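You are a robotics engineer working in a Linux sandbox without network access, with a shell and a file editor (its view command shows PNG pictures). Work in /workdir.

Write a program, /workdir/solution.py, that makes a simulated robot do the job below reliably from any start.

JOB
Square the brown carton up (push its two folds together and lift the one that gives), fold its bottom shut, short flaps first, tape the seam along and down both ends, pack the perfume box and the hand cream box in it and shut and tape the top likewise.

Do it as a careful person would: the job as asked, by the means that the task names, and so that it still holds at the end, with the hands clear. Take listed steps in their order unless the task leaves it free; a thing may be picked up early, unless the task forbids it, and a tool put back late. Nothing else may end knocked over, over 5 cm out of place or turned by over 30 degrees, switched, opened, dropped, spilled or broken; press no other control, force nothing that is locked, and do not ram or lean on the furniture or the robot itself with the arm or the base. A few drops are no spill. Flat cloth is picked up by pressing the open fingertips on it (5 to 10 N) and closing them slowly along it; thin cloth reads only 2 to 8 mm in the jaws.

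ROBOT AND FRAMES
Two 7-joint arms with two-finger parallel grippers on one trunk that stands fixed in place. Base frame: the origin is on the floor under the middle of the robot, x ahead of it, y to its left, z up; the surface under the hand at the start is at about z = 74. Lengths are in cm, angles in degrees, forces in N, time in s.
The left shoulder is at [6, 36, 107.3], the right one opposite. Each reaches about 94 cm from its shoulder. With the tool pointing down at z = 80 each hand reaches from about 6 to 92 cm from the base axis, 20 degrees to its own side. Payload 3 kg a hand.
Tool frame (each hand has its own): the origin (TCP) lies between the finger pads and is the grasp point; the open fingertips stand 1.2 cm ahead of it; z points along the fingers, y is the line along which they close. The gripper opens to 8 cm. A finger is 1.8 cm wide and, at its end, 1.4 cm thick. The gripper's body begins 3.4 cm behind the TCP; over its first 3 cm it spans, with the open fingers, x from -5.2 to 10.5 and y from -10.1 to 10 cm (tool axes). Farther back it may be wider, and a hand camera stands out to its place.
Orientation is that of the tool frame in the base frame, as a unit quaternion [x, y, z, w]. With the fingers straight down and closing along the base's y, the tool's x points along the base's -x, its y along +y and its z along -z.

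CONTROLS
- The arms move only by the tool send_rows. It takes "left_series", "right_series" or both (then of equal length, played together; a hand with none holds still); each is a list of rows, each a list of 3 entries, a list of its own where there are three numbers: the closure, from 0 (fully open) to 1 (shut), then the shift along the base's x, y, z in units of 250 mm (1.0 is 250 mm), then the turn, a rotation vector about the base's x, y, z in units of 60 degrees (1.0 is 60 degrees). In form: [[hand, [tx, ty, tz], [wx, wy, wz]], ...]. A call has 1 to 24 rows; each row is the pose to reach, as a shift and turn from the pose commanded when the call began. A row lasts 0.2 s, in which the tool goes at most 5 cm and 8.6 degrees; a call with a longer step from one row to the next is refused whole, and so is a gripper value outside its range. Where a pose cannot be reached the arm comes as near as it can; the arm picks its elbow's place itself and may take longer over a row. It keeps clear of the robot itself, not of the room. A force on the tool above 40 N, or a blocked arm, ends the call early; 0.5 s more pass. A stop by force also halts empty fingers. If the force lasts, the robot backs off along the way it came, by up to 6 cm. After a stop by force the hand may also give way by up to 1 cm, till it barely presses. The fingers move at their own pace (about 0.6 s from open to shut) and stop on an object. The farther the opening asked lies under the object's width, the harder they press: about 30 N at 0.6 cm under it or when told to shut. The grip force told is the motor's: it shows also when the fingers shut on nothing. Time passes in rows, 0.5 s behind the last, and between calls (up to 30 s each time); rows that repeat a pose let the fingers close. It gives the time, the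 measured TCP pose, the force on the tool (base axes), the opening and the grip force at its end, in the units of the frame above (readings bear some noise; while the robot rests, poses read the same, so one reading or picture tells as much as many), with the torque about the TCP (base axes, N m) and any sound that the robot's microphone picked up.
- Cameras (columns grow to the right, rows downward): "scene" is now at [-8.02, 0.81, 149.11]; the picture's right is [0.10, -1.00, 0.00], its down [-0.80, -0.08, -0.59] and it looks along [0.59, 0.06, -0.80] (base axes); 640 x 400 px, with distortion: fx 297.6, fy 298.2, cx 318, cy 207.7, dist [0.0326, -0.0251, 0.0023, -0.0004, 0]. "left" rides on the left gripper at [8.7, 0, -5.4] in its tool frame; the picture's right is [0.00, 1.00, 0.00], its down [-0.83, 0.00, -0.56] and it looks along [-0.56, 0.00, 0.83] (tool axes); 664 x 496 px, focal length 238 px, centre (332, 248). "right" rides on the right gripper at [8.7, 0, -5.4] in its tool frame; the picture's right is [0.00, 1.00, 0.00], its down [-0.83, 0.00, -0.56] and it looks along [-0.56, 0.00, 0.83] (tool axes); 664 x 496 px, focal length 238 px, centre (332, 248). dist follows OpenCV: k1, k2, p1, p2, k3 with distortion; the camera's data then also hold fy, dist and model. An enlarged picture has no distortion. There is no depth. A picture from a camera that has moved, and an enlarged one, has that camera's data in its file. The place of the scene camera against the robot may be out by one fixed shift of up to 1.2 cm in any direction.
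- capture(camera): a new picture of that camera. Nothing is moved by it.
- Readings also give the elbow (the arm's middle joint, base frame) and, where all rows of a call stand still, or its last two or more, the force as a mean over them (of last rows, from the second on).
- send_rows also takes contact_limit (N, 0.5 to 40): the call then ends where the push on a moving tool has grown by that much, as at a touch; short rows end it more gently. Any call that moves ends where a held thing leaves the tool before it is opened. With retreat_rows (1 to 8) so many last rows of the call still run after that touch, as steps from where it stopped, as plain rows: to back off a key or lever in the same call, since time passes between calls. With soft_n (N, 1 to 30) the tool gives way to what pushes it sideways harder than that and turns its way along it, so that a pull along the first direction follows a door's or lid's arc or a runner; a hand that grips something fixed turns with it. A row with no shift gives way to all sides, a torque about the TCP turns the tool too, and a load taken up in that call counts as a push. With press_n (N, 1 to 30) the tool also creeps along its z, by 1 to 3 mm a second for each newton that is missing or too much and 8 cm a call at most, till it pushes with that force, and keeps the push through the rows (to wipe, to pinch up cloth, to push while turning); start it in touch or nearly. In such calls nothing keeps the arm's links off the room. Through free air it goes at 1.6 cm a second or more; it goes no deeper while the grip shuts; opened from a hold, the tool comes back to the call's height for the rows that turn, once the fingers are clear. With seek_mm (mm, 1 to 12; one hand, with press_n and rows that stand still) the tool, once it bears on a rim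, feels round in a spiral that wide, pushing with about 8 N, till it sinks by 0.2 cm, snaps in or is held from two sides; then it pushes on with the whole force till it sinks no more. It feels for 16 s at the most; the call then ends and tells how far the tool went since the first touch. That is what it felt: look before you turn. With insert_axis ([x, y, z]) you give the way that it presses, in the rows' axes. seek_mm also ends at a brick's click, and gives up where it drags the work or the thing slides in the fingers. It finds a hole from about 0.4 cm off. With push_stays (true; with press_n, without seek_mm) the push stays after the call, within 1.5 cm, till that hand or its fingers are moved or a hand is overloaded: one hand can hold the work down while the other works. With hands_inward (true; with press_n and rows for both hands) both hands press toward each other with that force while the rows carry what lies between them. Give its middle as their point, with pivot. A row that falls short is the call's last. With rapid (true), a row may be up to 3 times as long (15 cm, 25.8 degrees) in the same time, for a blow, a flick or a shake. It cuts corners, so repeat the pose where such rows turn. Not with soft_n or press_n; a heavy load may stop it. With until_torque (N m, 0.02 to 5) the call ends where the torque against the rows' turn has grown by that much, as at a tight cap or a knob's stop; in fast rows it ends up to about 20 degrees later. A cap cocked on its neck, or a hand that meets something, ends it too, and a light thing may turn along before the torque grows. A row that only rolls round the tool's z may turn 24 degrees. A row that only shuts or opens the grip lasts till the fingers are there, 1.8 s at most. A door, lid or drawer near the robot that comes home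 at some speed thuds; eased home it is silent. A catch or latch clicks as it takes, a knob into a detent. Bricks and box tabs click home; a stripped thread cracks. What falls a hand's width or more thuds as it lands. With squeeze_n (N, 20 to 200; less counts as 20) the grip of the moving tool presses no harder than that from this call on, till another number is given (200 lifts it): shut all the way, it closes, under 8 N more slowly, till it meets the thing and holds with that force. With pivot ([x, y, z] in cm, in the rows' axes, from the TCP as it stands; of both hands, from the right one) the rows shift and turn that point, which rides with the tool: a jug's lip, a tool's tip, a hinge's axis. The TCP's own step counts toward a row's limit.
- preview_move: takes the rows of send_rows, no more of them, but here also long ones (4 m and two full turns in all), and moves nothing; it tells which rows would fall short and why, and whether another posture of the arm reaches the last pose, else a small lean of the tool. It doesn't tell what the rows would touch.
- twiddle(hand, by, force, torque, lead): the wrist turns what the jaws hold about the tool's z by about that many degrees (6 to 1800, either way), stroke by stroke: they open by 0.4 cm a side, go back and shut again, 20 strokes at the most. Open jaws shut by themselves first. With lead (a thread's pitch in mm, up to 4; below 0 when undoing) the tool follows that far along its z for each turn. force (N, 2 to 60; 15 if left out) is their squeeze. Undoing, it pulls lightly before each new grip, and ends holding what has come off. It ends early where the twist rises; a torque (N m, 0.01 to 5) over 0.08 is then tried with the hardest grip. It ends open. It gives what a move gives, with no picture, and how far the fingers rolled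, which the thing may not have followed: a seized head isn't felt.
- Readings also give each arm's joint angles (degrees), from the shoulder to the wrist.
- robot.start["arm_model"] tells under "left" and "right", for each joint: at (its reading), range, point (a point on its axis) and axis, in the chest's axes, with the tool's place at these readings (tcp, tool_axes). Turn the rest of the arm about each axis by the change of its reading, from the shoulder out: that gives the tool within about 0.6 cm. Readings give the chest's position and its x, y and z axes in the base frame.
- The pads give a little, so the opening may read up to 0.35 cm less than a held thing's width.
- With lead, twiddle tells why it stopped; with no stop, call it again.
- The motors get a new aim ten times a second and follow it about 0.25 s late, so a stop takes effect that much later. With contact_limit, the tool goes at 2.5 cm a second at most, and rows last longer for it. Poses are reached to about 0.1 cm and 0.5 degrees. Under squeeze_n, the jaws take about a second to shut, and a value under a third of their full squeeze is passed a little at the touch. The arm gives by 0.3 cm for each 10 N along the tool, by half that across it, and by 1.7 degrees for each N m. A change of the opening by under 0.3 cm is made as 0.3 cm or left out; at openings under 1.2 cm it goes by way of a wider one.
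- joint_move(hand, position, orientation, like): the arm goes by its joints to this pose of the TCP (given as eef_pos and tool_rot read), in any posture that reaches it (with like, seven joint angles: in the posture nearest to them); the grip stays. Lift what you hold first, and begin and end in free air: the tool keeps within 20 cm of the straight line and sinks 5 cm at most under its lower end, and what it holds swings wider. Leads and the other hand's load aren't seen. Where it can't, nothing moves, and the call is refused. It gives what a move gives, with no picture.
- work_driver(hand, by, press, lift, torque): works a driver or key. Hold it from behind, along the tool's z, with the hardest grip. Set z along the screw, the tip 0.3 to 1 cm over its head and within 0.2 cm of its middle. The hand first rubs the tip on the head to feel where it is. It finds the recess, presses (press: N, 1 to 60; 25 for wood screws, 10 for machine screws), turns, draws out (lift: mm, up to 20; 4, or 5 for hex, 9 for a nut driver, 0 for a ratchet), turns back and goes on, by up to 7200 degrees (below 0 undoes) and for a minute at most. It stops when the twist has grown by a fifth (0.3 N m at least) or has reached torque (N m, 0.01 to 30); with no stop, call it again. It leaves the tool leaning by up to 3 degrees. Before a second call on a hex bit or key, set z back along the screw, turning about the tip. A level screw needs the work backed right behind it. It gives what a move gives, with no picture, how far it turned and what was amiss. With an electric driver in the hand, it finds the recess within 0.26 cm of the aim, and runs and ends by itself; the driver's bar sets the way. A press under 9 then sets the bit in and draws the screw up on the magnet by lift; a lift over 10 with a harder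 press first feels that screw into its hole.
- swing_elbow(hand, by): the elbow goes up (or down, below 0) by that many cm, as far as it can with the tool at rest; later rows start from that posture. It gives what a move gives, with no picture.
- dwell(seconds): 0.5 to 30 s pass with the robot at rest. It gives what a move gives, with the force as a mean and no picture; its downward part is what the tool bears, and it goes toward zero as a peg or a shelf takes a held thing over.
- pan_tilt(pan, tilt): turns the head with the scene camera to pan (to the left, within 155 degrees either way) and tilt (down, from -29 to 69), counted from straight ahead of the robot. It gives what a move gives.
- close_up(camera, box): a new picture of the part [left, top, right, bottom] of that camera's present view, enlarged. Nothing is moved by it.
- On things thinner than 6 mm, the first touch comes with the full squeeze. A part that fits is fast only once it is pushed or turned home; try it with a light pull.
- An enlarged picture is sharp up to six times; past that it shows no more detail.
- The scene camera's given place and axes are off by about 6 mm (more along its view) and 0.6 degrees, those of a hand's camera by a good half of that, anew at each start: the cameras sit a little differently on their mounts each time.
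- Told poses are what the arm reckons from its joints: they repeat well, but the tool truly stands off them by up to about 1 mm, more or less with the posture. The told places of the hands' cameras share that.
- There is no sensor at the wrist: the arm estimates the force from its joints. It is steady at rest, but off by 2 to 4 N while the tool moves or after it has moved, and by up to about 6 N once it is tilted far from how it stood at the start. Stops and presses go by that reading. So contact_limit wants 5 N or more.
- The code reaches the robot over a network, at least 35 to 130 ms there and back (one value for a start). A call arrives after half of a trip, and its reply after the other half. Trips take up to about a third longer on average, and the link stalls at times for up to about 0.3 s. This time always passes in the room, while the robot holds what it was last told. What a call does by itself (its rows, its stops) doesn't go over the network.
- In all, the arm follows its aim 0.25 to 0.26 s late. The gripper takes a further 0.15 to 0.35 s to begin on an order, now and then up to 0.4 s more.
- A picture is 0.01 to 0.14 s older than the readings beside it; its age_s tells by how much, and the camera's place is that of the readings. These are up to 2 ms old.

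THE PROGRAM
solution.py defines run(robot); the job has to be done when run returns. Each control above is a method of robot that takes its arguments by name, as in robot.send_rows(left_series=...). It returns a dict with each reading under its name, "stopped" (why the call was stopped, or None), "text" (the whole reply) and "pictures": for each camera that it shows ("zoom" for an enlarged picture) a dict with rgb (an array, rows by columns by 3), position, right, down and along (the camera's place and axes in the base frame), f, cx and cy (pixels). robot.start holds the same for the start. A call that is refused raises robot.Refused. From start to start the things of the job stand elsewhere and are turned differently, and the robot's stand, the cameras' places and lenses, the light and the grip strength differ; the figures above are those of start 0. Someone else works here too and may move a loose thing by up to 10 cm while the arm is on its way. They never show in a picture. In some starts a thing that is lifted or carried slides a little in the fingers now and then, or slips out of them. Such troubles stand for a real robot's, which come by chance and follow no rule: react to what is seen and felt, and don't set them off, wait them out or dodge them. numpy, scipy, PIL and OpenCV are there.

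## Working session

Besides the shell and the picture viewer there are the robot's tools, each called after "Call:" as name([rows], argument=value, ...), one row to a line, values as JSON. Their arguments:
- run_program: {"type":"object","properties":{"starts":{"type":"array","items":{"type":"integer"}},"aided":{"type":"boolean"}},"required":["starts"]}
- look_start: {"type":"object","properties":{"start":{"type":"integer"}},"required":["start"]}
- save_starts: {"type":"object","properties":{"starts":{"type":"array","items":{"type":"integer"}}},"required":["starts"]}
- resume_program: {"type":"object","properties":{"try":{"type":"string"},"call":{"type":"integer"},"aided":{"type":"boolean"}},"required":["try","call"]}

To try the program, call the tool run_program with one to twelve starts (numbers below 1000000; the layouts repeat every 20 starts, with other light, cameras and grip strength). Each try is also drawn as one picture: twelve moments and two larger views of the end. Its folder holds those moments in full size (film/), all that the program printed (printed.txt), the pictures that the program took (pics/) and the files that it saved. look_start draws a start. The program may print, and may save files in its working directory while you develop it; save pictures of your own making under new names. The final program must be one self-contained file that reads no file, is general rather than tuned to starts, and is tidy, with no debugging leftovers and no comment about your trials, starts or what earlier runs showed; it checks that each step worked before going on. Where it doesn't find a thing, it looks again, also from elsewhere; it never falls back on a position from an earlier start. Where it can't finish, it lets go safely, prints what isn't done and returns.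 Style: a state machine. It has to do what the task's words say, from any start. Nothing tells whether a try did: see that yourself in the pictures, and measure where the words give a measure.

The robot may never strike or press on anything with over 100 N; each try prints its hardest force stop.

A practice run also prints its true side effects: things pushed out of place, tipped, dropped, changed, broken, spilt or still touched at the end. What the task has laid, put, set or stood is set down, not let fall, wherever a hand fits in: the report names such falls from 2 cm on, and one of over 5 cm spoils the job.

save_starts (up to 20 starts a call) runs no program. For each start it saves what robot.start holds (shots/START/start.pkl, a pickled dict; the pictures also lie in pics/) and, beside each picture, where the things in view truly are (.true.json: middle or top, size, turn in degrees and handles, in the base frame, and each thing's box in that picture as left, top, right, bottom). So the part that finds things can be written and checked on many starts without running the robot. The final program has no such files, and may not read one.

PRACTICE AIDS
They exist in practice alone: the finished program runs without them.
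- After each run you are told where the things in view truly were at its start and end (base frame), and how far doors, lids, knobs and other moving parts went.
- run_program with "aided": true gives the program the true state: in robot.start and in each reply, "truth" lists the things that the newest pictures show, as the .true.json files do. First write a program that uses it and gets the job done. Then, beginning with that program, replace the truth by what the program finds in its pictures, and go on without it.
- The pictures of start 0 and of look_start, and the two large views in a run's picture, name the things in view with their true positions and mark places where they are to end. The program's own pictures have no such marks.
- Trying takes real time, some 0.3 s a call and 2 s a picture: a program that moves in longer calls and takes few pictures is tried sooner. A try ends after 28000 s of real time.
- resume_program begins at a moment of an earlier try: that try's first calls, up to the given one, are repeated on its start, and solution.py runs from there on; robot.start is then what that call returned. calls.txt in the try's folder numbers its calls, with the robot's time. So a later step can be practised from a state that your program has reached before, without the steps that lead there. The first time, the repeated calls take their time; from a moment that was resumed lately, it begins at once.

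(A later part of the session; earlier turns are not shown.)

```bash
cd /workdir; cat dev/src/20_vision.py
```

```text
# ---------------------------------------------------------------- what things look like
# A model is a list of convex solids, each given by points in the frame of the thing's spot.

class Screen(np.ndarray):
    """The corners of a sheet of no telling colour; it hides the solids from where the corners run anticlockwise."""


def block(xs, ys, zs):
    return np.array([[x, y, z] for x in xs for y in ys for z in zs], float)


def flat_model():
    return [block(np.linspace(-FLAT_HALF, FLAT_HALF, 21), (-OPEN_END, OPEN_END), (0.2, 1.05))]


def tube_model(angle):
    """The carton lying on a long wall, its short walls standing at this angle."""
    wall = block((-HALF_LENGTH, HALF_LENGTH), (-OPEN_END, OPEN_END), [0])
    rise = heading(angle) * (WIDTH + CARD)
    return [np.vstack([wall, wall + [rise[0], 0, rise[1] + CARD]])]


def flap_points(outward, angle, radii, sideways, middle):
    """Points on the outer face of an upper flap; outward is its wall's direction from the middle."""
    half, wall = (HALF_WIDTH, LONG_WALL) if outward % 180 else (HALF_LENGTH, SHORT_WALL)
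    points = block([CARD / 2], sideways, radii) @ turn(Y, -angle).T + [half - CARD / 2, 0, middle + wall / 2]
    return points @ turn(Z, outward).T


def carton_model(stance, short, long):
    """The carton with the flaps of its upper end leaning inward by these angles."""
    if stance == 'flat':
        return flat_model()
    if stance == 'lying':
        return tube_model(short)
    if stance == 'on end':
        return [block((-SHUT_END, OPEN_END - 0.2), (-HALF_WIDTH, HALF_WIDTH), (0, 2 * HALF_LENGTH))]
    middle = MIDDLE_HEIGHT[stance]
    solids = [block((-HALF_LENGTH, HALF_LENGTH), (-HALF_WIDTH, HALF_WIDTH), (0, middle + SHORT_WALL / 2 + 0.2))]
    for outward, angle, half in ((0, short, WIDTH / 2), (180, short, WIDTH / 2),
                                 (90, long, LENGTH / 2), (270, long, LENGTH / 2)):
        solids.append(flap_points(outward, angle, (-0.3, FLAP), (-half, half), middle))
    return solids


def cylinder(centre, radius, half_height):
    return np.array([centre + heading(a) * radius + Z * z for a in range(0, 360, 15) for z in (-half_height, half_height)])


def gun_model(roll=0):
    """The tape gun on the table, rolled about its length; on edge it rests on the end of its handle."""
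    solids = [cylinder(GUN_ROLL, GUN_ROLL_RADIUS, 2.4),
              block(np.linspace(*GUN_HANDLE_X, 9), GUN_GRIP[1] + np.array([-0.5, 0.5]) * GUN_HANDLE, (-1.15, 1.15)),
              cylinder(GUN_ROLLER, GUN_ROLLER_RADIUS, 2.2),
              *(np.array([(x, y, z) for x, y in strip for z in (-2.4, 2.4)]) for strip in GUN_TAPE),
              np.array([(x, y, -2.6) for x, y in GUN_PLATE]).view(Screen)]
    R = turn(Y, -np.interp(roll, [-180, -90, 0, 90, 180], [0, 19.5, 0, 6.9, 0])) @ turn(X, roll)
    foot = (np.vstack(solids) @ R[2]).min() - 0.3 * abs(R[2, 2])
    return [points @ R.T - Z * foot for points in solids]


def held_gun(pose, slide, pivot):
    """The gun in the hand; it has slid out along its handle, and its nose has sagged by pivot."""
    R = pose.R @ tool(180).T @ turn(Y, pivot)
    return [(points - GUN_GRIP + [slide, 0, -GUN_HEIGHT / 2]) @ R.T + pose.p for points in gun_model()]


def box_model(name, floor=TRAY_FLOOR - TABLE):
    length, width, height = GOODS[name]
    return [block(np.linspace(-length / 2, length / 2, 7), (-width / 2, width / 2), (floor, floor + height))]


def placed(model, spot):
    R = turn(Z, spot.yaw)
    return [points @ R.T + spot.at() for points in model]


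# Ranges of log(R / G) and log(G / B), counted from those of the bare table.
COLOURS = {'table': [(-0.035, 0.03, -0.1, 0.1)],
           'wood': [(-0.04, 0.07, -0.15, 0.15)],
           'card': [(0.075, 0.27, -0.12, 0.3)],
           'tape': [(0.15, 0.6, 0.33, 2.0)],
           'handle': [(0.5, 3.0, -0.7, 0.3)],
           'paper': [(-0.2, -0.045, -0.35, -0.03)],
           'perfume box': [(-0.04, 0.45, -1.6, -0.25)],
           'hand cream box': [(-1.0, -0.19, -0.3, 0.05)]}
COLOURS['carton'] = COLOURS['card'] + COLOURS['tape']
COLOURS['gun'] = COLOURS['handle'] + COLOURS['tape']


# ---------------------------------------------------------------- pictures

class View:
    """One picture without distortion, with its camera and its colours."""

    def __init__(self, picture, tint=(0.0, 0.0), shift=0.0):
        self.position = picture['position'] + shift
        self.axes = np.column_stack([picture[axis] for axis in ('right', 'down', 'along')])
        self.focal, self.centre = picture['f'], np.array([picture['cx'], picture['cy']])
        logs = np.log(cv2.GaussianBlur(picture['rgb'].astype(np.float32), (0, 0), 1.2) + 2)
        self.light, self.chroma, self.tint = logs[..., 1], logs[..., :2] - logs[..., 1:], tint
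        self.hidden = np.zeros(self.light.shape, bool)

    def mask(self, colour):
        red, yellow = np.moveaxis(self.chroma - self.tint, -1, 0)
        ranges = [(a < red) & (red < b) & (c < yellow) & (yellow < d) for a, b, c, d in COLOURS[colour]]
        return np.any(ranges, 0) & ~self.hidden

    def only_on(self, table, carton):
        """Leave out of account what may look like the gun: the floor round the table, and the carton."""
        covered = cv2.dilate(self.silhouette(carton), np.ones((7, 7), np.uint8)) > 0
        self.hidden = covered & self.mask('carton') | (self.silhouette([table]) == 0) & self.mask('gun')
        return self

    def pixels(self, points):
        """Where the points appear, and which of them lie before the camera."""
        local = (points - self.position) @ self.axes
        return self.centre + self.focal * local[..., :2] / np.maximum(local[..., 2:], 0.5), local[..., 2] > 0.5

    def sample(self, image, points):
        """The image's values at the points; nan where they are out of view."""
        pixels, before = self.pixels(points)
        column, row = np.moveaxis(np.rint(pixels).astype(int), -1, 0)
        seen = before & (column >= 0) & (column < image.shape[1]) & (row >= 0) & (row < image.shape[0])
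        values = image[row * seen, column * seen].astype(float)
        values[~seen] = np.nan
        return values

    def share(self, colour, points):
        return np.mean(self.sample(self.mask(colour), points) == 1)

    def silhouette(self, solids):
        canvas = np.zeros(self.light.shape, np.uint8)
        for points in solids:
            pixels, before = self.pixels(points)
            solid = not isinstance(points, Screen)
            if before.sum() > 2 and (solid or np.linalg.det(points[:3] - self.position) < 0):
                cv2.fillConvexPoly(canvas, cv2.convexHull(np.int32(pixels[before] * 16)), int(solid), shift=4)
        return canvas


def climb(merit, start, steps, levels):
    """The values near start with the highest merit, found by steps that halve."""
    best, top = np.array(start, float), merit(start)
    ways = np.array(list(itertools.product((0, 1, -1), repeat=len(steps))))[1:]
    for level in range(levels):
        gained = True
        while gained:
            gained = False
            for move in ways * steps / 2 ** level:
                value = merit(best + move)
                if value > top:
                    best, top, gained = best + move, value, True
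    return best


class Match:
    """How well the silhouettes of models cover one colour in some views."""

    def __init__(self, views, colour):
        self.views, self.masks = views, [view.mask(colour) for view in views]
        self.bare = [view.mask('wood') for view in views]
        self.scores = [np.select([mask, bare, view.hidden], [1, -1, 0], -0.5).astype(np.float32)
                       for view, mask, bare in zip(views, self.masks, self.bare)]

    def merit(self, solids):
        return sum(cv2.sumElems(cv2.copyTo(score, view.silhouette(solids)))[0]
                   for view, score in zip(self.views, self.scores))

    def faults(self, solids):
        """The shares of the silhouettes that lack the colour, that show wood, and of their rims that have it."""
        counts = np.zeros(5)
        for view, mask, bare in zip(self.views, self.masks, self.bare):
            inside = view.silhouette(solids)
            width = 2 * int(0.04 * math.sqrt(inside.sum())) + 3
            rim = cv2.dilate(inside, np.ones((width, width), np.uint8)) > inside
            excused = 0.8 * (inside & view.hidden).sum()
            counts += [inside.sum() - excused, (inside > mask).sum() - excused, (inside & bare).sum(),
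                       rim.sum(), (rim & mask).sum()]
        area, lacking, wood, rim, spilt = counts + 1
        return lacking / area, wood / area, spilt / rim

    def accepts(self, solids, slack):
        lacking, wood, spilt = self.faults(solids)
        in_view = any(np.isfinite(view.sample(view.light, np.vstack(solids))).mean() > 0.4 for view in self.views)
        return in_view and lacking < 0.5 and wood < 0.14 * slack and spilt < 0.4 * slack

    def fit(self, model, guesses):
        """The spot near one of the guesses at which the model matches best."""
        def merit(values):
            return self.merit(placed(model, Spot(*values)))
        rough = [climb(merit, guess, (2, 2, 8), 2) for guess in sorted(guesses, key=merit)[-6:]]
        return Spot(*climb(merit, max(rough, key=merit), (1, 1, 4), 5))


# ---------------------------------------------------------------- reading the table

SCENE_BOX = np.array([0, 0, 640, 400])
CELL = 0.5
PLAN = np.stack(np.meshgrid(np.arange(15, 130, CELL), np.arange(-95, 55, CELL), [TABLE], indexing='ij'), -1)[:, :, 0]


def commonest_tint(view):
    """The colour of the bare table: the commonest one on its plane."""
    chroma = view.sample(view.chroma, PLAN[40:180, 40:-30]).reshape(-1, 2)
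    counts, reds, yellows = np.histogram2d(*chroma[~np.isnan(chroma[:, 0])].T, 200, [(-0.4, 0.6), (-0.25, 0.75)])
    red, yellow = np.unravel_index(cv2.GaussianBlur(counts, (0, 0), 3).argmax(), counts.shape)
    return np.array([reds[red:red + 2].mean(), yellows[yellow:yellow + 2].mean()])


def patches(view, colour, height=0.0, within=True, gap=1):
    """The largest connected patches of a colour on the table's plan, across gaps of so many cells."""
    mask = ((view.sample(view.mask(colour), PLAN + Z * height) == 1) & within).astype(np.uint8)
    for operation, size in ((cv2.MORPH_CLOSE, gap), (cv2.MORPH_OPEN, 3)):
        mask = cv2.morphologyEx(mask, operation, np.ones((size, size)))
    _, labels, stats, _ = cv2.connectedComponentsWithStats(mask)
    return [labels == label for label in 1 + np.argsort(-stats[1:, cv2.CC_STAT_AREA])[:3]]


def table_top(view):
    """How far ahead the table top begins, past its dark front face, and the plan's cells that it covers."""
    wood = patches(view, 'wood')
    if not wood:
        raise Trouble('the table is not in view')
    strip = PLAN[:, np.abs(PLAN[0, :, 1]) < 36]
    covered = (view.sample(view.mask('wood') | view.mask('card'), strip) == 1).mean(1) > 0.6
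    first = np.convolve(covered, np.ones(12), 'valid').argmax()
    light = np.median(np.nan_to_num(view.sample(view.light, strip[first:first + 16])), 1)
    edge = strip[first + 1 + np.argmax(light[2:] - light[:-2]), 0, 0]
    hull = cv2.convexHull(cv2.findNonZero(wood[0].astype(np.uint8)))
    return edge, (cv2.fillConvexPoly(np.zeros(PLAN.shape[:2], np.uint8), hull, 1) > 0) & (PLAN[..., 0] > edge - 1)


def leaflet_foot(view, top, edge):
    """The middle of the standing leaflet's front edge, facing away from the robot."""
    found = patches(view, 'paper', within=top & np.all(np.abs(PLAN - [edge + 52, -15, TABLE]) < [15, 38, 1], -1), gap=9)
    if not found:
        return None
    columns = np.flatnonzero(found[0].any(0))
    foot = PLAN[found[0].argmax(0)[columns], columns]
    foot = foot[len(foot) // 4:-len(foot) // 4]
    slope, offset = theilslopes(foot[:, 0], foot[:, 1], method='joint')[:2]
    y = foot[:, 1].mean()
    return Spot(offset + slope * y, y, -math.degrees(math.atan(slope)))


def slot_contrast(view, flat):
    """How clearly the slots between the flaps show where they lie if the short wall is on the left."""
    lines = np.array([[flat.at(WIDTH - FLAT_HALF + along, across, TABLE + 1.0)
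                       for across in np.r_[-11.5:-5.5:0.25, 5.5:11.5:0.25]] for along in np.arange(-1.5, 1.6, 0.1)])
    light = np.nan_to_num(view.sample(view.light, lines)).mean(1)
    return np.median(light) - light.min()
```

```bash
cd /workdir; cat dev/src/30_poses.py
```

```text
# ---------------------------------------------------------------- where the hands go

FOLD_YAW = 245.0        # the carton's direction while its short flaps are folded and while it is packed
FOLD_GAP = 1.3          # how far outside the flat carton's folds the fingers come down


def drag_pose(hand, middle, line_yaw, height):
    """Shut fingers on the flat carton, on either side of a middle point, cameras outward."""
    outward = line_yaw + (180 if hand == 'left' else 0)
    p = middle + heading(outward) * 10
    to_shoulder = np.append(SHOULDER[hand][:2] - p[:2], 0)
    R = tool(outward, yaw_of(to_shoulder), float(np.clip(3 * (np.linalg.norm(to_shoulder) - 75), 10, 20)))
    return Pose(np.array([p[0], p[1], TABLE + height]) - R[:, 2] * TIP, R)


def fold_pose(hand, flat, place, lean):
    """The inner edge of the shut fingertips at a place in one of the flat carton's folds."""
    R = tool(flat.yaw - 180, flat.yaw + (180 if hand == 'left' else 0), lean)
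    return Pose(place - R @ [PAD * SIDE[hand], 0, TIP], R)


def fold_slide(angle):
    """How far the carton is slid to the right as it opens, so that the hands stay apart."""
    return np.interp(angle, [40, 42, 46, 72], [0, 0.3, 1, 11])


def fold_place(flat, angle):
    """Where the right fold is when the short walls stand at this angle."""
    arc = heading(angle) * WIDTH
    return flat.at(LENGTH - FLAT_HALF + arc[0] + fold_slide(angle), 0, TABLE + CARD + arc[1])


def opening_pose(hand, flat, angle, bite):
    """A hand on its fold of the opening carton, pushed in by bite."""
    if hand == 'right':
        return fold_pose(hand, flat, fold_place(flat, angle) - bite * flat.along, 6)
    place = flat.at(fold_slide(angle) + bite - FLAT_HALF, 0, TABLE + np.interp(angle, [40, 44], [0.35, 1.1]))
    return fold_pose(hand, flat, place, np.interp(angle, [50, 62, 84], [6, 12, 28]))


class Tumble(namedtuple('Tumble', 'half near far half_height side height roll dip')):
    """A quarter turn of the carton, pinched between both hands; its near face goes up.

    half: half the distance between the pinched walls. near, far, half_height: the carton's outline
    round its middle, seen along the pinch. side, height: where the fingers touch, toward the robot
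    and up from the middle. roll, dip: how the hands are turned at first and how far they point down.
    """
    CLOSURE = 0.625

    def pose(self, hand, start, end, share, gap, lift):
        """start and end are spots whose yaw points from the left hand to the right one."""
        spot = start.toward(end, share)
        axis, near = spot.along, -spot.across
        tip = turn(axis, -90 * share)
        foot = min((tip @ (near * a + Z * b))[2] for a in (self.near, -self.far)
                   for b in (-self.half_height[0], self.half_height[1]))
        outward = spot.yaw + (180 if hand == 'left' else 0)
        R = turn(axis, self.roll) @ tool(outward + 180, outward, 90 - self.dip)
        p = heading(outward) * (self.half + gap) + near * self.side + Z * self.height - R @ [PAD, 0, TIP]
        return Pose(spot.at(z=TABLE - foot + lift) + tip @ p, tip @ R)


STAND_UP = Tumble(HALF_LENGTH + 0.05, OPEN_END, OPEN_END, (HALF_WIDTH, HALF_WIDTH), 1.2, 3.4, 30, 7)
ONTO_END = Tumble(HALF_WIDTH, HALF_LENGTH, HALF_LENGTH, (OPEN_END, SHUT_END), 4.5, 1.5, 30, 10)
ONTO_BOTTOM = Tumble(HALF_WIDTH, OPEN_END, SHUT_END, (HALF_LENGTH, HALF_LENGTH), 4.2, 5.0, 90, 15)


def flap_pose(hinge, outward, angle, radius, gap, R, edges, face=1):
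    """Fingertip edges against a flap that leans inward by angle: on its outer face (1) or inner (-1)."""
    c, s = math.cos(math.radians(angle)), math.sin(math.radians(angle))
    along, normal = Z * c - heading(outward) * s, face * (heading(outward) * c + Z * s)
    edges = np.array(edges) @ R.T
    return Pose(hinge + along * (radius - edges.mean(0) @ along)
                + normal * (CARD / 2 + gap - (edges @ normal).min()), R)


def short_flap_pose(hand, spot, middle, angle, gap=0.0, radius=None):
    """The inner finger of an open hand on a short flap; middle is the height of the walls' middle."""
    outward = spot.yaw + (180 if hand == 'left' else 0)
    hinge = spot.at(SIDE[hand] * (LENGTH + CARD) / 2, 0, middle + SHORT_WALL / 2)
    radius = radius or np.interp(angle, [0, 70, 135], [5.5, 4.5, 3.6])
    edges = [[0, SIDE[hand] * y, TIP] for y in (4.0, 5.4)]
    return flap_pose(hinge, outward, angle, radius, gap, tool(spot.yaw - 90, outward, 15), edges)


def long_flap_pose(hand, spot, middle, angle, gap=0.0, radius=None, face=1):
    """Both fingers of an open hand on a long flap."""
    outward = spot.yaw + 90 * SIDE[hand]
    hinge = spot.at(0, SIDE[hand] * (WIDTH + CARD) / 2, middle + LONG_WALL / 2)
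    radius = radius or np.interp(angle, [0, 90], [5.5, 4.4])
    for lean in range(25 if face > 0 else 15, -1, -1):
        pose = flap_pose(hinge, outward, angle, radius, gap, tool(outward, outward, lean),
                         [[-PAD, 0, TIP], [PAD, 0, TIP]], face)
        if in_reach(hand, pose):
            break
    return pose


def holding_pose(spot, along, z, lean):
    """The open left hand with a finger on each long flap, its lowest edge at z."""
    R = tool(spot.yaw - 25, spot.yaw - 25, lean)
    p = spot.at(along) - R[:, 2] * TIP
    return Pose(np.array([p[0], p[1], z - (R @ [PAD, 0, TIP])[2]]), R)


def sliding_pose(spot, point, camera, lean):
    """Fingertips on a point of a thing; the point and the camera's yaw are given in the thing's frame."""
    R = tool(spot.yaw + camera, spot.yaw + camera, lean)
    return Pose(spot.at(*point[:2], TABLE + point[2] + PAD * abs(R[2, 0])) - R[:, 2] * TIP, R)


def gun_grip_pose(gun):
    return Pose(gun.at(*GUN_GRIP[:2], TABLE + GUN_HEIGHT / 2), tool(gun.yaw + 180))


def gun_raising(gun, slide=0.0):
    """Poses that tip the gun up over its nose, so that the grip never bears it level, and turn the hand about."""
    start, poses = gun_grip_pose(gun.moved(-min(slide, max(0, gun.x - 44)))).p, []
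    for share in np.linspace(0, 1, 21):
        rise, run, _ = heading(90 - 80 * share)
        height = (GUN_NOSE - GUN_GRIP[0] + slide) * rise + GUN_HEIGHT / 2 * run + 0.3 + 3 * share ** 3
        yaw = np.interp(share, [0, 0.7], [wrap(gun.yaw), -90])
        poses.append(Pose(np.append(start[:2], TABLE + height), turn(Z, yaw) @ turn(Y, 80 * share) @ tool(180)))
    return poses


def gun_flipping(gun):
    """Poses that hang a face-down gun from its handle's end, swing it past the vertical and lay it down face up."""
    end = GUN_HANDLE_X[0] + 1.7
    length = GUN_NOSE - end

    def pose(along, height, lean):
        return Pose(gun.at(end + along, -GUN_GRIP[1], TABLE + height), tool(gun.yaw, gun.yaw, lean))
    sinking = [pose((length + 2) * run, length * rise + 3.2 * run, 45 * rise ** 2)
               for run, rise, _ in map(heading, np.linspace(72, 0, 13))]
    return [pose(0, 2.7, 0), pose(9, length + 2.5, -15), pose(9, length + 2.5, 45)] + sinking


def gun_axes(spot, angle):
    """The gun's axes over the seam; angle is that of its nose below the way along the seam."""
    c, s = math.cos(math.radians(angle)), math.sin(math.radians(angle))
    return np.column_stack([c * spot.along - s * Z, -s * spot.along - c * Z, spot.across])


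def roller_pose(spot, along, z, angle):
    """The right hand's pose that puts the gun's roller at this place over the seam."""
    axes = gun_axes(spot, angle)
    return Pose(spot.at(along, 0, z) + axes @ (GUN_GRIP - GUN_ROLLER), axes @ tool(180))


def roller_place(pose):
    return pose.p + pose.R @ tool(180).T @ (GUN_ROLLER - GUN_GRIP)


def box_pose(name, box, floor=TRAY_FLOOR - TABLE):
    """The left hand on a box's sides, camera toward the box's yaw and tilted up to clear the carton's rim."""
    return Pose(box.at(0.6, 0, TABLE + floor + GOODS[name][2] - 0.8), tool(box.yaw, box.yaw + 180, 18))


# ---------------------------------------------------------------- room on the table

def hand_points():
    fingers = [[x, y, z] for x in (-0.9, 0.9) for y in (-1.6, 0, 1.6) for z in (TIP, -1.5)]
    body = [[x, y, z] for x in (-1.9, 1.9) for y in np.linspace(-10.1, 10.1, 7) for z in (-3.4, -7, -11)]
    blocks = [[x, y, z] for x in (-5.3, 7.3, 10.8) for y in (-2, 2) for z in (-4.8, -8.5)]
    wrist = [heading(a) * r + Z * z for a in range(0, 360, 45) for r, z in ((4.4, -11), (4.6, -16), (5.6, -21))]
    return np.array(fingers + body + blocks + wrist, float)


HAND_POINTS = hand_points()
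Obstacle = namedtuple('Obstacle', 'spot half radius height')


def points_of(poses):
    return np.vstack([HAND_POINTS @ R.T + p for p, R in poses])


def gripping_points(name, box):
    """What the open hand takes up round a box."""
    pose = box_pose(name, box)
    return np.vstack([points_of([pose]), block((-PAD, PAD), (-5.2, 5.2), [TIP]) @ pose.R.T + pose.p])


def forearm_points(hand, pose):
    """The underside of the forearm, which runs level from the wrist when the arm is stretched."""
    wrist = pose.p - WRIST * pose.R[:, 2]
    forearm = Spot(*wrist[:2], yaw_of(SHOULDER[hand] - wrist))
    return np.array([forearm.at(along, across, wrist[2] - depth)
                     for along, depth in ((9, 7), (16, 6), (24, 4)) for across in (-5, 0, 5)])


def outline(spot, half_along, half_across):
    steps = np.linspace(-1, 1, 13)
    rim = [(a, b) for a in steps for b in (-1, 1)] + [(a, b) for a in (-1, 1) for b in steps]
    return np.array([spot.at(a * half_along, b * half_across) for a, b in rim])


def furnish(leaflet, goods, gun):
    """The obstacles on the table, by name. The tray lies under the middle of the goods."""
    first, second = goods.values()
    tray = Spot((first.x + second.x) / 2, (first.y + second.y) / 2, yaw_of(first.at() - second.at()))
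    things = {name: [Obstacle(goods[name], np.array(size[:2]) / 2, 0, TRAY_FLOOR - TABLE + size[2])]
              for name, size in GOODS.items()}
    things['tray'] = [Obstacle(tray, np.array(TRAY_SIZE[:2]) / 2, 0, TRAY_SIZE[2] + 1.5)]
    things['leaflet'] = [Obstacle(leaflet.moved(8), (8, 21), 0, 26)] if leaflet else []
    things['gun'] = [Obstacle(gun.moved(*GUN_ROLL[:2]), (0, 0), GUN_ROLL_RADIUS, GUN_HEIGHT),
                     Obstacle(gun.moved(10.5, -3, -29), (4, 0), 2.2, GUN_HEIGHT),
                     Obstacle(gun.moved(-8.9, GUN_GRIP[1]), (6.4, 0), 1.2, 4.2)]
    return things


class Room(namedtuple('Room', 'edge things')):
    """The table's near edge and what stands on it; tells where there is room to work."""

    def round_carton(self, carton, stage, *without):
        """The room with the carton standing in it, and without the named things."""
        bounds = [(solid.min(0), solid.max(0)) for solid in carton_model(*stage)]
        parts = [Obstacle(carton.moved(*(low + high)[:2] / 2), (high - low)[:2] / 2, 0, high[2]) for low, high in bounds]
        return Room(self.edge, {**self.things, **dict.fromkeys(without, []), 'carton': parts})

    def clearance(self, points):
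        """The least distance of these points (..., n, 3) from anything on the table."""
        least = np.inf
        for spot, half, radius, height in itertools.chain(*self.things.values()):
            local = (points - spot.at()) @ np.column_stack([spot.along, spot.across])
            beside = np.linalg.norm(np.maximum(np.abs(local) - half, 0), axis=-1) - radius
            above = points[..., 2] - TABLE - height
            distance = np.where(np.maximum(beside, above) < 0, np.maximum(beside, above),
                                np.hypot(np.maximum(beside, 0), np.maximum(above, 0)))
            least = np.minimum(least, distance.min(-1))
        return least

    def roomiest(self, points, wish, xs, ys, enough=2.5, pull=0.05):
        """The place for points (given round the origin) that has room and lies near the wished one."""
        grid = np.array([[x, y, 0] for x in xs for y in ys], float)
        room = np.minimum(self.clearance(grid[:, None] + points), enough)
        return grid[np.argmax(room - pull * np.linalg.norm(grid[:, :2] - wish[:2], axis=1)), :2]

    def station(self):
        """Where the carton stands while it is closed, turned over and packed."""
        x = max(55.5, self.edge + 11)
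        line = Spot(0, 0, FOLD_YAW)
        poses = [STAND_UP.pose(hand, line, line, 1, gap, 0) for hand in HANDS for gap in (0, 2.5)]
        poses += [short_flap_pose(hand, line, TABLE + SHUT_END, 160) for hand in HANDS]
        poses += [ONTO_BOTTOM.pose(hand, Spot(0, 0, 273), Spot(0, 0, 285), share, gap, 0)
                  for hand in HANDS for share in (0, 1) for gap in (0, 2.5)]
        points = np.vstack([points_of(poses)] + [outline(Spot(0, 0, yaw), HALF_LENGTH + 1, HALF_WIDTH + 1)
                                                 for yaw in (195, 220, 245)])
        return Spot(*self.roomiest(points, (x, -13), [x], np.arange(-15, -8.9)), FOLD_YAW)

    def squaring_points(self, flat):
        tube = flat.moved(fold_slide(90) + 1 - WIDTH / 2)
        poses = [opening_pose(hand, flat, *way) for hand in HANDS for way in ((2, -FOLD_GAP), (84, 0))]
        poses += [STAND_UP.pose(hand, tube, tube, 0, gap, 0) for hand in HANDS for gap in (0, 3)]
        return np.vstack([points_of(poses), outline(flat, FLAT_HALF, OPEN_END)])

    def squaring_spot(self, station):
        """Where the flat carton should lie so that the hands can open it and pick it up."""
        xs, ys = np.arange(max(self.edge + 9, 43), max(self.edge + 14, 65)), np.arange(-25, -3.9)
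        spots = [Spot(*self.roomiest(self.squaring_points(Spot(0, 0, yaw)), station, xs, ys), yaw)
                 for yaw in (250, 260, 270, 280)]
        return max(spots, key=lambda spot: min(self.clearance(self.squaring_points(spot)), 2.5)
                   - 0.05 * spot.distance(station) - 0.02 * abs(spot.yaw - 268))

    def drag_path(self, start, goal):
        """Spots through which the flat carton can be slid and turned to its goal."""
        count = max(2, math.ceil(abs(goal.yaw - start.yaw) / 10))
        path = [start]
        for share in np.arange(count) / count:
            wish = start.toward(goal, share)
            if share == 0 and abs(goal.yaw - start.yaw) < 15:
                continue
            xs = [x for x in np.arange(-8, 8.1) + path[-1].x if self.edge + 9 < x] or [self.edge + 10]
            points = outline(Spot(0, 0, wish.yaw), FLAT_HALF, OPEN_END)
            path.append(Spot(*self.roomiest(points, wish, xs, np.arange(-8, 8.1) + path[-1].y, 2.0), wish.yaw))
        return path + [goal]

    def route(self, model, start, goal):
        """Spots through which a thing can be slid round the others, found by a wave that spreads from the goal."""
        points, steps = np.vstack([solid[::5] for solid in model]), np.array([3, 3, 15])
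        cells = np.stack(np.meshgrid(*(np.arange(-n, n + 1) for n in (15, 21, 16)), indexing='ij'), -1)
        goal = goal.facing(start.yaw, 360)
        spots = cells * steps + goal
        turned = np.array([points @ turn(Z, yaw).T for yaw in spots[0, 0, :, 2]])
        room = self.clearance(turned + (spots * [1, 1, 0] + Z * TABLE)[..., None, :])
        room = np.minimum(room, spots[..., 0] - self.edge - 8)
        toll = 1 + 0.1 * np.linalg.norm(cells, axis=-1) + 3 * np.maximum(3 - room, 0) ** 2
        cost = np.where(cells.any(-1), np.inf, 0)
        for _ in range(50):
            cost = np.minimum(cost, toll + minimum_filter(cost, 3))
        route, cell = [start], np.rint((np.array(start) - goal) / steps)
        while cell.any():
            around = np.abs(cells - cell).max(-1) <= 1
            if not np.isfinite(cost[around]).any():
                raise Trouble('there is no way back across the table')
            cell = cells[around][cost[around].argmin()]
            route.append(Spot(*(cell * steps + goal)))
        return route if len(route) > 1 else [start, goal]

    def stroke(self, route, point):
        """The hand that can follow a point of a thing farthest along its route, and its poses.

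        Where the point is out of reach, the fingers press a little nearer to the robot.
        """
        def follow(hand, swivel, lean, nearer):
            poses, gaps, camera = [], [], Leg.MIDDLE_YAW[hand] + swivel - route[0].yaw
            for spot in route:
                pose = sliding_pose(spot, point - heading(-route[0].yaw) * nearer, camera, lean)
                gap = self.clearance(np.vstack([points_of([pose]), forearm_points(hand, pose)]))
                if (abs(swivel + spot.yaw - route[0].yaw) > 120 or not in_reach(hand, pose)
                        or pose.p[1] * SIDE[hand] > 14 or gap < 0.5):
                    break
                poses.append(pose)
                gaps.append(min(gap, 3))
            return len(poses) + (np.mean(gaps or 0) - abs(lean) / 15 - abs(swivel) / 300 - 2 * nearer) / 5, hand, poses
        ways = itertools.product(HANDS, range(-120, 121, 15), (0, 12, -12, 20, -20), (0, 2.2))
        _, hand, poses = max((follow(*way) for way in ways), key=lambda stroke: stroke[0])
        if len(poses) < 2:
            raise Trouble('neither hand has room there')
        return hand, poses
```

```bash
cd /workdir; cat dev/src/35_eyes.py dev/src/38_roller.py
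```

```text
# ---------------------------------------------------------------- looking

Sight = namedtuple('Sight', 'kind spot views')


class Eyes:
    """Takes the pictures and finds the things in them."""

    def __init__(self, robot):
        self.robot = robot
        self.head = robot.start['head pan, tilt']
        self.tints, self.shift = {}, np.zeros(3)
        self.overview, self.top = None, True

    def take(self, camera, points=None):
        """A new view; that of the scene camera is enlarged round the points, if any are given."""
        if camera in HANDS:
            view = View(self.robot.capture(camera=camera)['pictures'][camera])
        else:
            box = SCENE_BOX
            if points is not None:
                pixels = self.overview.pixels(points)[0]
                box = np.r_[np.clip(pixels.min(0) - 40, 0, box[2:] - 80), np.clip(pixels.max(0) + 40, 80, box[2:])]
            picture = self.robot.close_up(camera=camera, box=[int(v) for v in box])['pictures']['zoom']
            view = View(picture, shift=self.shift)
        if camera not in self.tints:
            self.tints[camera] = commonest_tint(view)
        view.tint = self.tints[camera]
        return view

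    def lookouts(self, carton):
        """Views of the whole table: from all cameras together, from each alone, and with the head turned."""
        table = PLAN[cv2.erode(self.top.astype(np.uint8), np.ones((7, 19))) > 0][::7]
        views = [self.take(camera).only_on(table, carton) for camera in ('scene',) + HANDS]
        yield views
        yield from ([view] for view in views)
        pan, tilt = self.head
        for aside in (-30, 30):
            self.robot.pan_tilt(pan=pan + aside, tilt=tilt)
            view = self.take('scene').only_on(table, carton)
            self.robot.pan_tilt(pan=pan, tilt=tilt)
            yield [view]

    def survey(self):
        """The table's near edge and the spots of the leaflet, the goods, the gun and the flat carton."""
        self.tints, self.shift = {}, np.zeros(3)
        self.overview, views = self.take('scene'), [self.take(hand) for hand in HANDS]
        edge, self.top = table_top(self.overview)
        leaflet = leaflet_foot(self.overview, self.top, edge)
        things = {name: (self.box(name), box_model(name)) for name in GOODS}
        things.update(gun=(self.gun().spot, gun_model()), carton=(self.flat(), flat_model()))
        closer = {name: self.near(views, name, model, spot) for name, (spot, model) in things.items()}
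        self.calibrate(closer['carton'], things['carton'][0], 3.5)
        spots = {name: closer[name] or Spot(*(spot.at() + self.shift)[:2], spot.yaw) for name, (spot, _) in things.items()}
        gun, flat = spots.pop('gun'), spots.pop('carton')
        return edge + self.shift[0], leaflet, spots, gun, flat

    def best(self, views, colour, models, guesses, slack=1.0):
        """Which of the models matches best, and where; None if none does."""
        match = Match(views, colour)
        spots = {kind: match.fit(model, guesses[kind]) for kind, model in models.items() if guesses[kind]}
        solids = {kind: placed(models[kind], spot) for kind, spot in spots.items() if self.on_table(spot)}
        kind = max(solids, key=lambda kind: match.merit(solids[kind]), default=None)
        return Sight(kind, spots[kind], views) if solids and match.accepts(solids[kind], slack) else None

    def on_table(self, spot):
        return np.any(self.top & (np.linalg.norm(PLAN - spot.at(), axis=-1) < 1))

    def search(self, name, colour, models, yaws, carton=()):
        """Find a thing anywhere on the table, in any of its models and near any of the yaws."""
        def guesses(views, model):
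            """One of the model's two main parts may be all that shows as a patch."""
            height = np.vstack(model)[:, 2].mean()
            middles = [PLAN[patch].mean(0) for view in views for patch in patches(view, colour, height, self.top)]
            return [Spot(*middle[:2], yaw).moved(*-part.mean(0)[:2])
                    for middle in middles for yaw in yaws for part in model[:2]]
        for views in self.lookouts(carton):
            sight = self.best(views, colour, models, {kind: guesses(views, model) for kind, model in models.items()})
            if sight:
                return sight
        raise Trouble('the %s is nowhere to be seen' % name)

    def near(self, views, colour, model, guess):
        """Where a thing is that was last known at the guess; None if it isn't thereabouts."""
        sight = self.best(views, colour, {0: model}, {0: [guess]}, slack=1.7)
        return sight and sight.spot

    def flat(self):
        """Find the flat carton; its spot points from the short wall on top toward the long one."""
        rough = self.search('carton', 'card', {0: flat_model()}, range(0, 180, 30)).spot
        view = self.take('scene', outline(rough, FLAT_HALF, OPEN_END))
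        spot = self.near([view], 'card', flat_model(), rough) or rough
        return max(spot, spot.moved(yaw=180), key=lambda spot: slot_contrast(view, spot))

    def from_hands(self, hands, name, model, guess):
        """Where the hands' cameras see a thing that should be at the guess."""
        spot = self.near([self.take(hand) for hand in hands], name, model, guess)
        if not (spot and spot.near(guess, 6, 25)):
            raise Trouble('the %s is not where it should be' % name)
        return spot

    def calibrate(self, true, seen, doubt):
        """Correct the scene camera's place by a thing whose true place is known, unless they differ too much."""
        if true and seen and true.near(seen, doubt, 6):
            self.shift = self.shift + true.at() - seen.at()

    def gun(self, carton=()):
        """How far the tape gun is rolled over, and its spot."""
        models = {roll: gun_model(roll) for roll in range(-135, 181, 45)}
        return self.search('tape gun', 'gun', models, range(0, 360, 15), carton)

    def box(self, name, carton=()):
        rough = self.search(name, name, {0: box_model(name)}, range(0, 180, 45), carton).spot
        return self.near([self.take('scene', outline(rough, 1, 1))], name, box_model(name), rough) or rough

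    def carton(self, expected):
        """Which of the expected stages the carton is in, and where; each is given with its likely spot."""
        models = {stage: carton_model(*stage) for stage in expected}
        points = np.vstack([np.vstack(placed(models[stage], spot)) for stage, spot in expected.items()])
        views = [self.take('scene', points)] + [self.take(hand) for hand in HANDS]
        guesses = {stage: [spot.moved(yaw=yaw) for yaw in (0, -30, 30)] for stage, spot in expected.items()}
        yaws = [spot.yaw + yaw for spot in expected.values() for yaw in (0, -45, 45)]
        return self.best(views, 'carton', models, guesses) or self.search('carton', 'carton', models, yaws)


def gun_in_hand(view, pose):
    """How far the gun has slid and sagged in the fingers, as the hand's own camera sees it."""
    match = Match([view], 'gun')

    def merit(values):
        return match.merit(held_gun(pose, *values))
    return climb(merit, max(itertools.product(range(12), range(-30, 61, 6)), key=merit), (0.5, 3), 3)


def wall_angle(views, tube):
    """The angle at which the lying carton's short walls stand, and its spot.

    The table shows through the open ends, which makes the outline match 2 degrees too low.
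    """
    match = Match(views, 'carton')

    def merit(values):
        return match.merit(placed(tube_model(values[3]), Spot(*values[:3])))
    *spot, angle = max((climb(merit, [*tube, angle], (1, 1, 3, 6), 5) for angle in (15, 50, 90)), key=merit)
    return angle + 2, Spot(*spot)


def short_flap_angles(view, spot, middle):
    """Where the lit side edges of the folded short flaps stand out against the far wall's inside."""
    angles, found = np.arange(40, 115, 2), []
    for outward in (0, 180):
        def contrast(angle):
            side = (WIDTH / 2 - 0.3) * (1 if outward == 0 else -1)
            edge = placed([flap_points(outward, angle, np.linspace(3, 7, 12), [side], middle)], spot)[0]
            return np.nanmean(view.sample(view.light, edge - 0.5 * spot.across) - view.sample(view.light, edge + 0.5 * Z))
        contrasts = np.nan_to_num([contrast(angle) for angle in angles])
        found.append(angles[contrasts >= contrasts.max() - 0.2 * abs(contrasts.max())].mean())
    return found


def tape_points(spot, top):
    """Points that the tape must cover: on the seam, the near wall and the far wall."""
    sides = (-0.5, 0, 0.5)
    seam = [spot.at(along, across, top) for along in np.linspace(-10, 10, 21) for across in sides]
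    near, far = ([spot.at(end * HALF_LENGTH, across, top - depth) for depth in np.linspace(1.3, 5.3, 11)
                  for across in sides] for end in (1, -1))
    return np.array(seam), np.array(near), np.array(far)


# ---------------------------------------------------------------- taping

class Roller:
    """Leads the gun's roller round the carton.

    A way is (along the seam from its middle, height over the top, angle of the gun's nose).
    On the walls a hard push levers the jaws apart, so they act as a spring: there the roller
    is sent ever deeper into the wall to keep its push up.
    """

    NEAR = HALF_LENGTH + GUN_ROLLER_RADIUS
    FAR = -NEAR
    TOP = GUN_ROLLER_RADIUS

    def __init__(self, arms, carton, top):
        self.arms, self.carton, self.top = arms, carton, top
        self.slide = 0.0        # how much farther the gun stands out of the hand than planned
        self.wall = self.NEAR   # where the near wall is felt

    def pose(self, along, height, angle):
        pose = roller_pose(self.carton, along, self.top + height, angle)
        return pose.by(self.slide * pose.R[:, 0])

    def roll(self, *ways, step=0.5):
        self.arms.move('right', [self.pose(*way) for way in ways], step=step, hold=2)

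    def lag(self):
        """How far the roller is held back from its aim, along the seam."""
        return (roller_place(self.arms.pose('right')) - roller_place(self.arms.aim['right'])) @ self.carton.along

    def go_behind(self):
        """Carry the gun round the carton's far corner and behind its far wall, well over the table."""
        def beside(along, across):
            return self.pose(self.FAR - along, TABLE + 11 - self.top, 100).by(across * self.carton.across)
        self.arms.move('right', [beside(-1.5, 15), beside(0, 12.5), beside(1.6, 10.5), beside(2.2, 0)])

    def feel(self, level, reach, step):
        """Lower the roller toward a level face. If it stops, that tells how far the gun has slid in the fingers."""
        met = self.arms.touch('right', -Z, reach, step)
        if met:
            self.slide = roller_place(self.arms.pose('right'))[2] - level - GUN_ROLLER_RADIUS
        return met

    def check_grip(self):
        """Held as planned, the roller gets to just over the table without meeting it."""
        self.roll((self.FAR - 1.3, TABLE + 11 - self.top, 90))
        if self.feel(TABLE, 9.4, 0.2) and self.slide > 1:
            raise Trouble('the tape gun has slid in the fingers')

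    def climb_far_wall(self):
        """The gun stays upright here: leaning in, its frame would meet the top edge before the roller met the wall."""
        far = self.FAR
        self.roll((far - 1, -8.1, 90))
        free = self.lag()
        self.roll((far + 0.6, -8.1, 86), (far + 1.6, -8.1, 86))
        if free - self.lag() < 0.2:
            raise Trouble('the roller did not meet the far wall')
        self.roll((far + 3.5, -1.8, 86), step=0.4)
        self.roll((far + 2.2, -0.5, 90), (far + 1.3, 1.0, 94), (far + 1.0, 2.8, 98), (far + 3.2, 2.8, 98))

    def start_seam(self):
        if not self.feel(self.top, 2.4, 0.08) or self.slide < -0.45:
            raise Trouble('the roller did not meet the seam')
        self.roll((self.FAR + 3.2, self.TOP - 0.12, 98), (-5, self.TOP - 0.12, 98))
        if self.lag() < -0.6:
            raise Trouble('the roller is caught on the seam')

    def finish_seam(self):
        self.roll((0, self.TOP - 0.17, 108), (5, self.TOP - 0.25, 120), (9, self.TOP - 0.3, 130), step=1)

    def descend_near_wall(self):
        near, top = self.NEAR, self.TOP
        self.roll((near - 1.6, top - 0.3, 140), (near - 0.8, top - 0.25, 145), (near + 0.6, top - 0.5, 150),
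                  (near + 1.5, -0.5, 155), (near + 1.5, -1.7, 158))
        free, opening = self.lag(), self.arms.opening('right')
        for self.wall in np.arange(near + 0.5, near - 2, -0.25):
            self.roll((self.wall, -1.7, 158), step=0.25)
            if self.lag() - free > 0.24 or self.arms.opening('right') - opening > 0.06:
                return self.roll((self.wall - 0.35, -5.5, 158), step=0.4)
        raise Trouble('the roller did not meet the near wall')

    def cut(self):
        """Tilt the gun until its blade meets the wall and the tape snaps."""
        self.arms.heard('snap')
        tilts = ((146, 0.7), (139, 0.85), (134, 0.9), (130, 0.9), (126, 0.9), (122, 0.8), (135, 1.7), (128, 1.8))
        for angle, deeper in tilts:
            self.roll((self.wall - deeper, -5.5, angle))
            if self.arms.heard('snap'):
                break
        else:
            print('the cut was not heard')
        self.roll((self.NEAR + 2.5, -5.5, 125), step=1)

    def go_aside(self):
        pose = self.pose(self.NEAR + 2.5, -5.5, 125).by(12 * self.carton.across)
        self.arms.move('right', [pose, pose.by(4 * (self.carton.across - self.carton.along))])

    def withdraw(self):
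        """Bring the gun out to the carton's right side from wherever its work was broken off."""
        pose, carton = self.arms.aim['right'], self.carton
        along, across, height = (roller_place(pose) - carton.at(z=self.top)) @ turn(Z, carton.yaw)
        if across < 12:
            free = pose.by(2 * carton.along + 1.5 * Z) if along > 9 else pose.up(max(0, 6.5 + self.slide - height))
            aside = free.by(max(0, -6 - along) * carton.along + (15 - across) * carton.across)
            self.arms.move('right', [free, aside], step=1.5)
```

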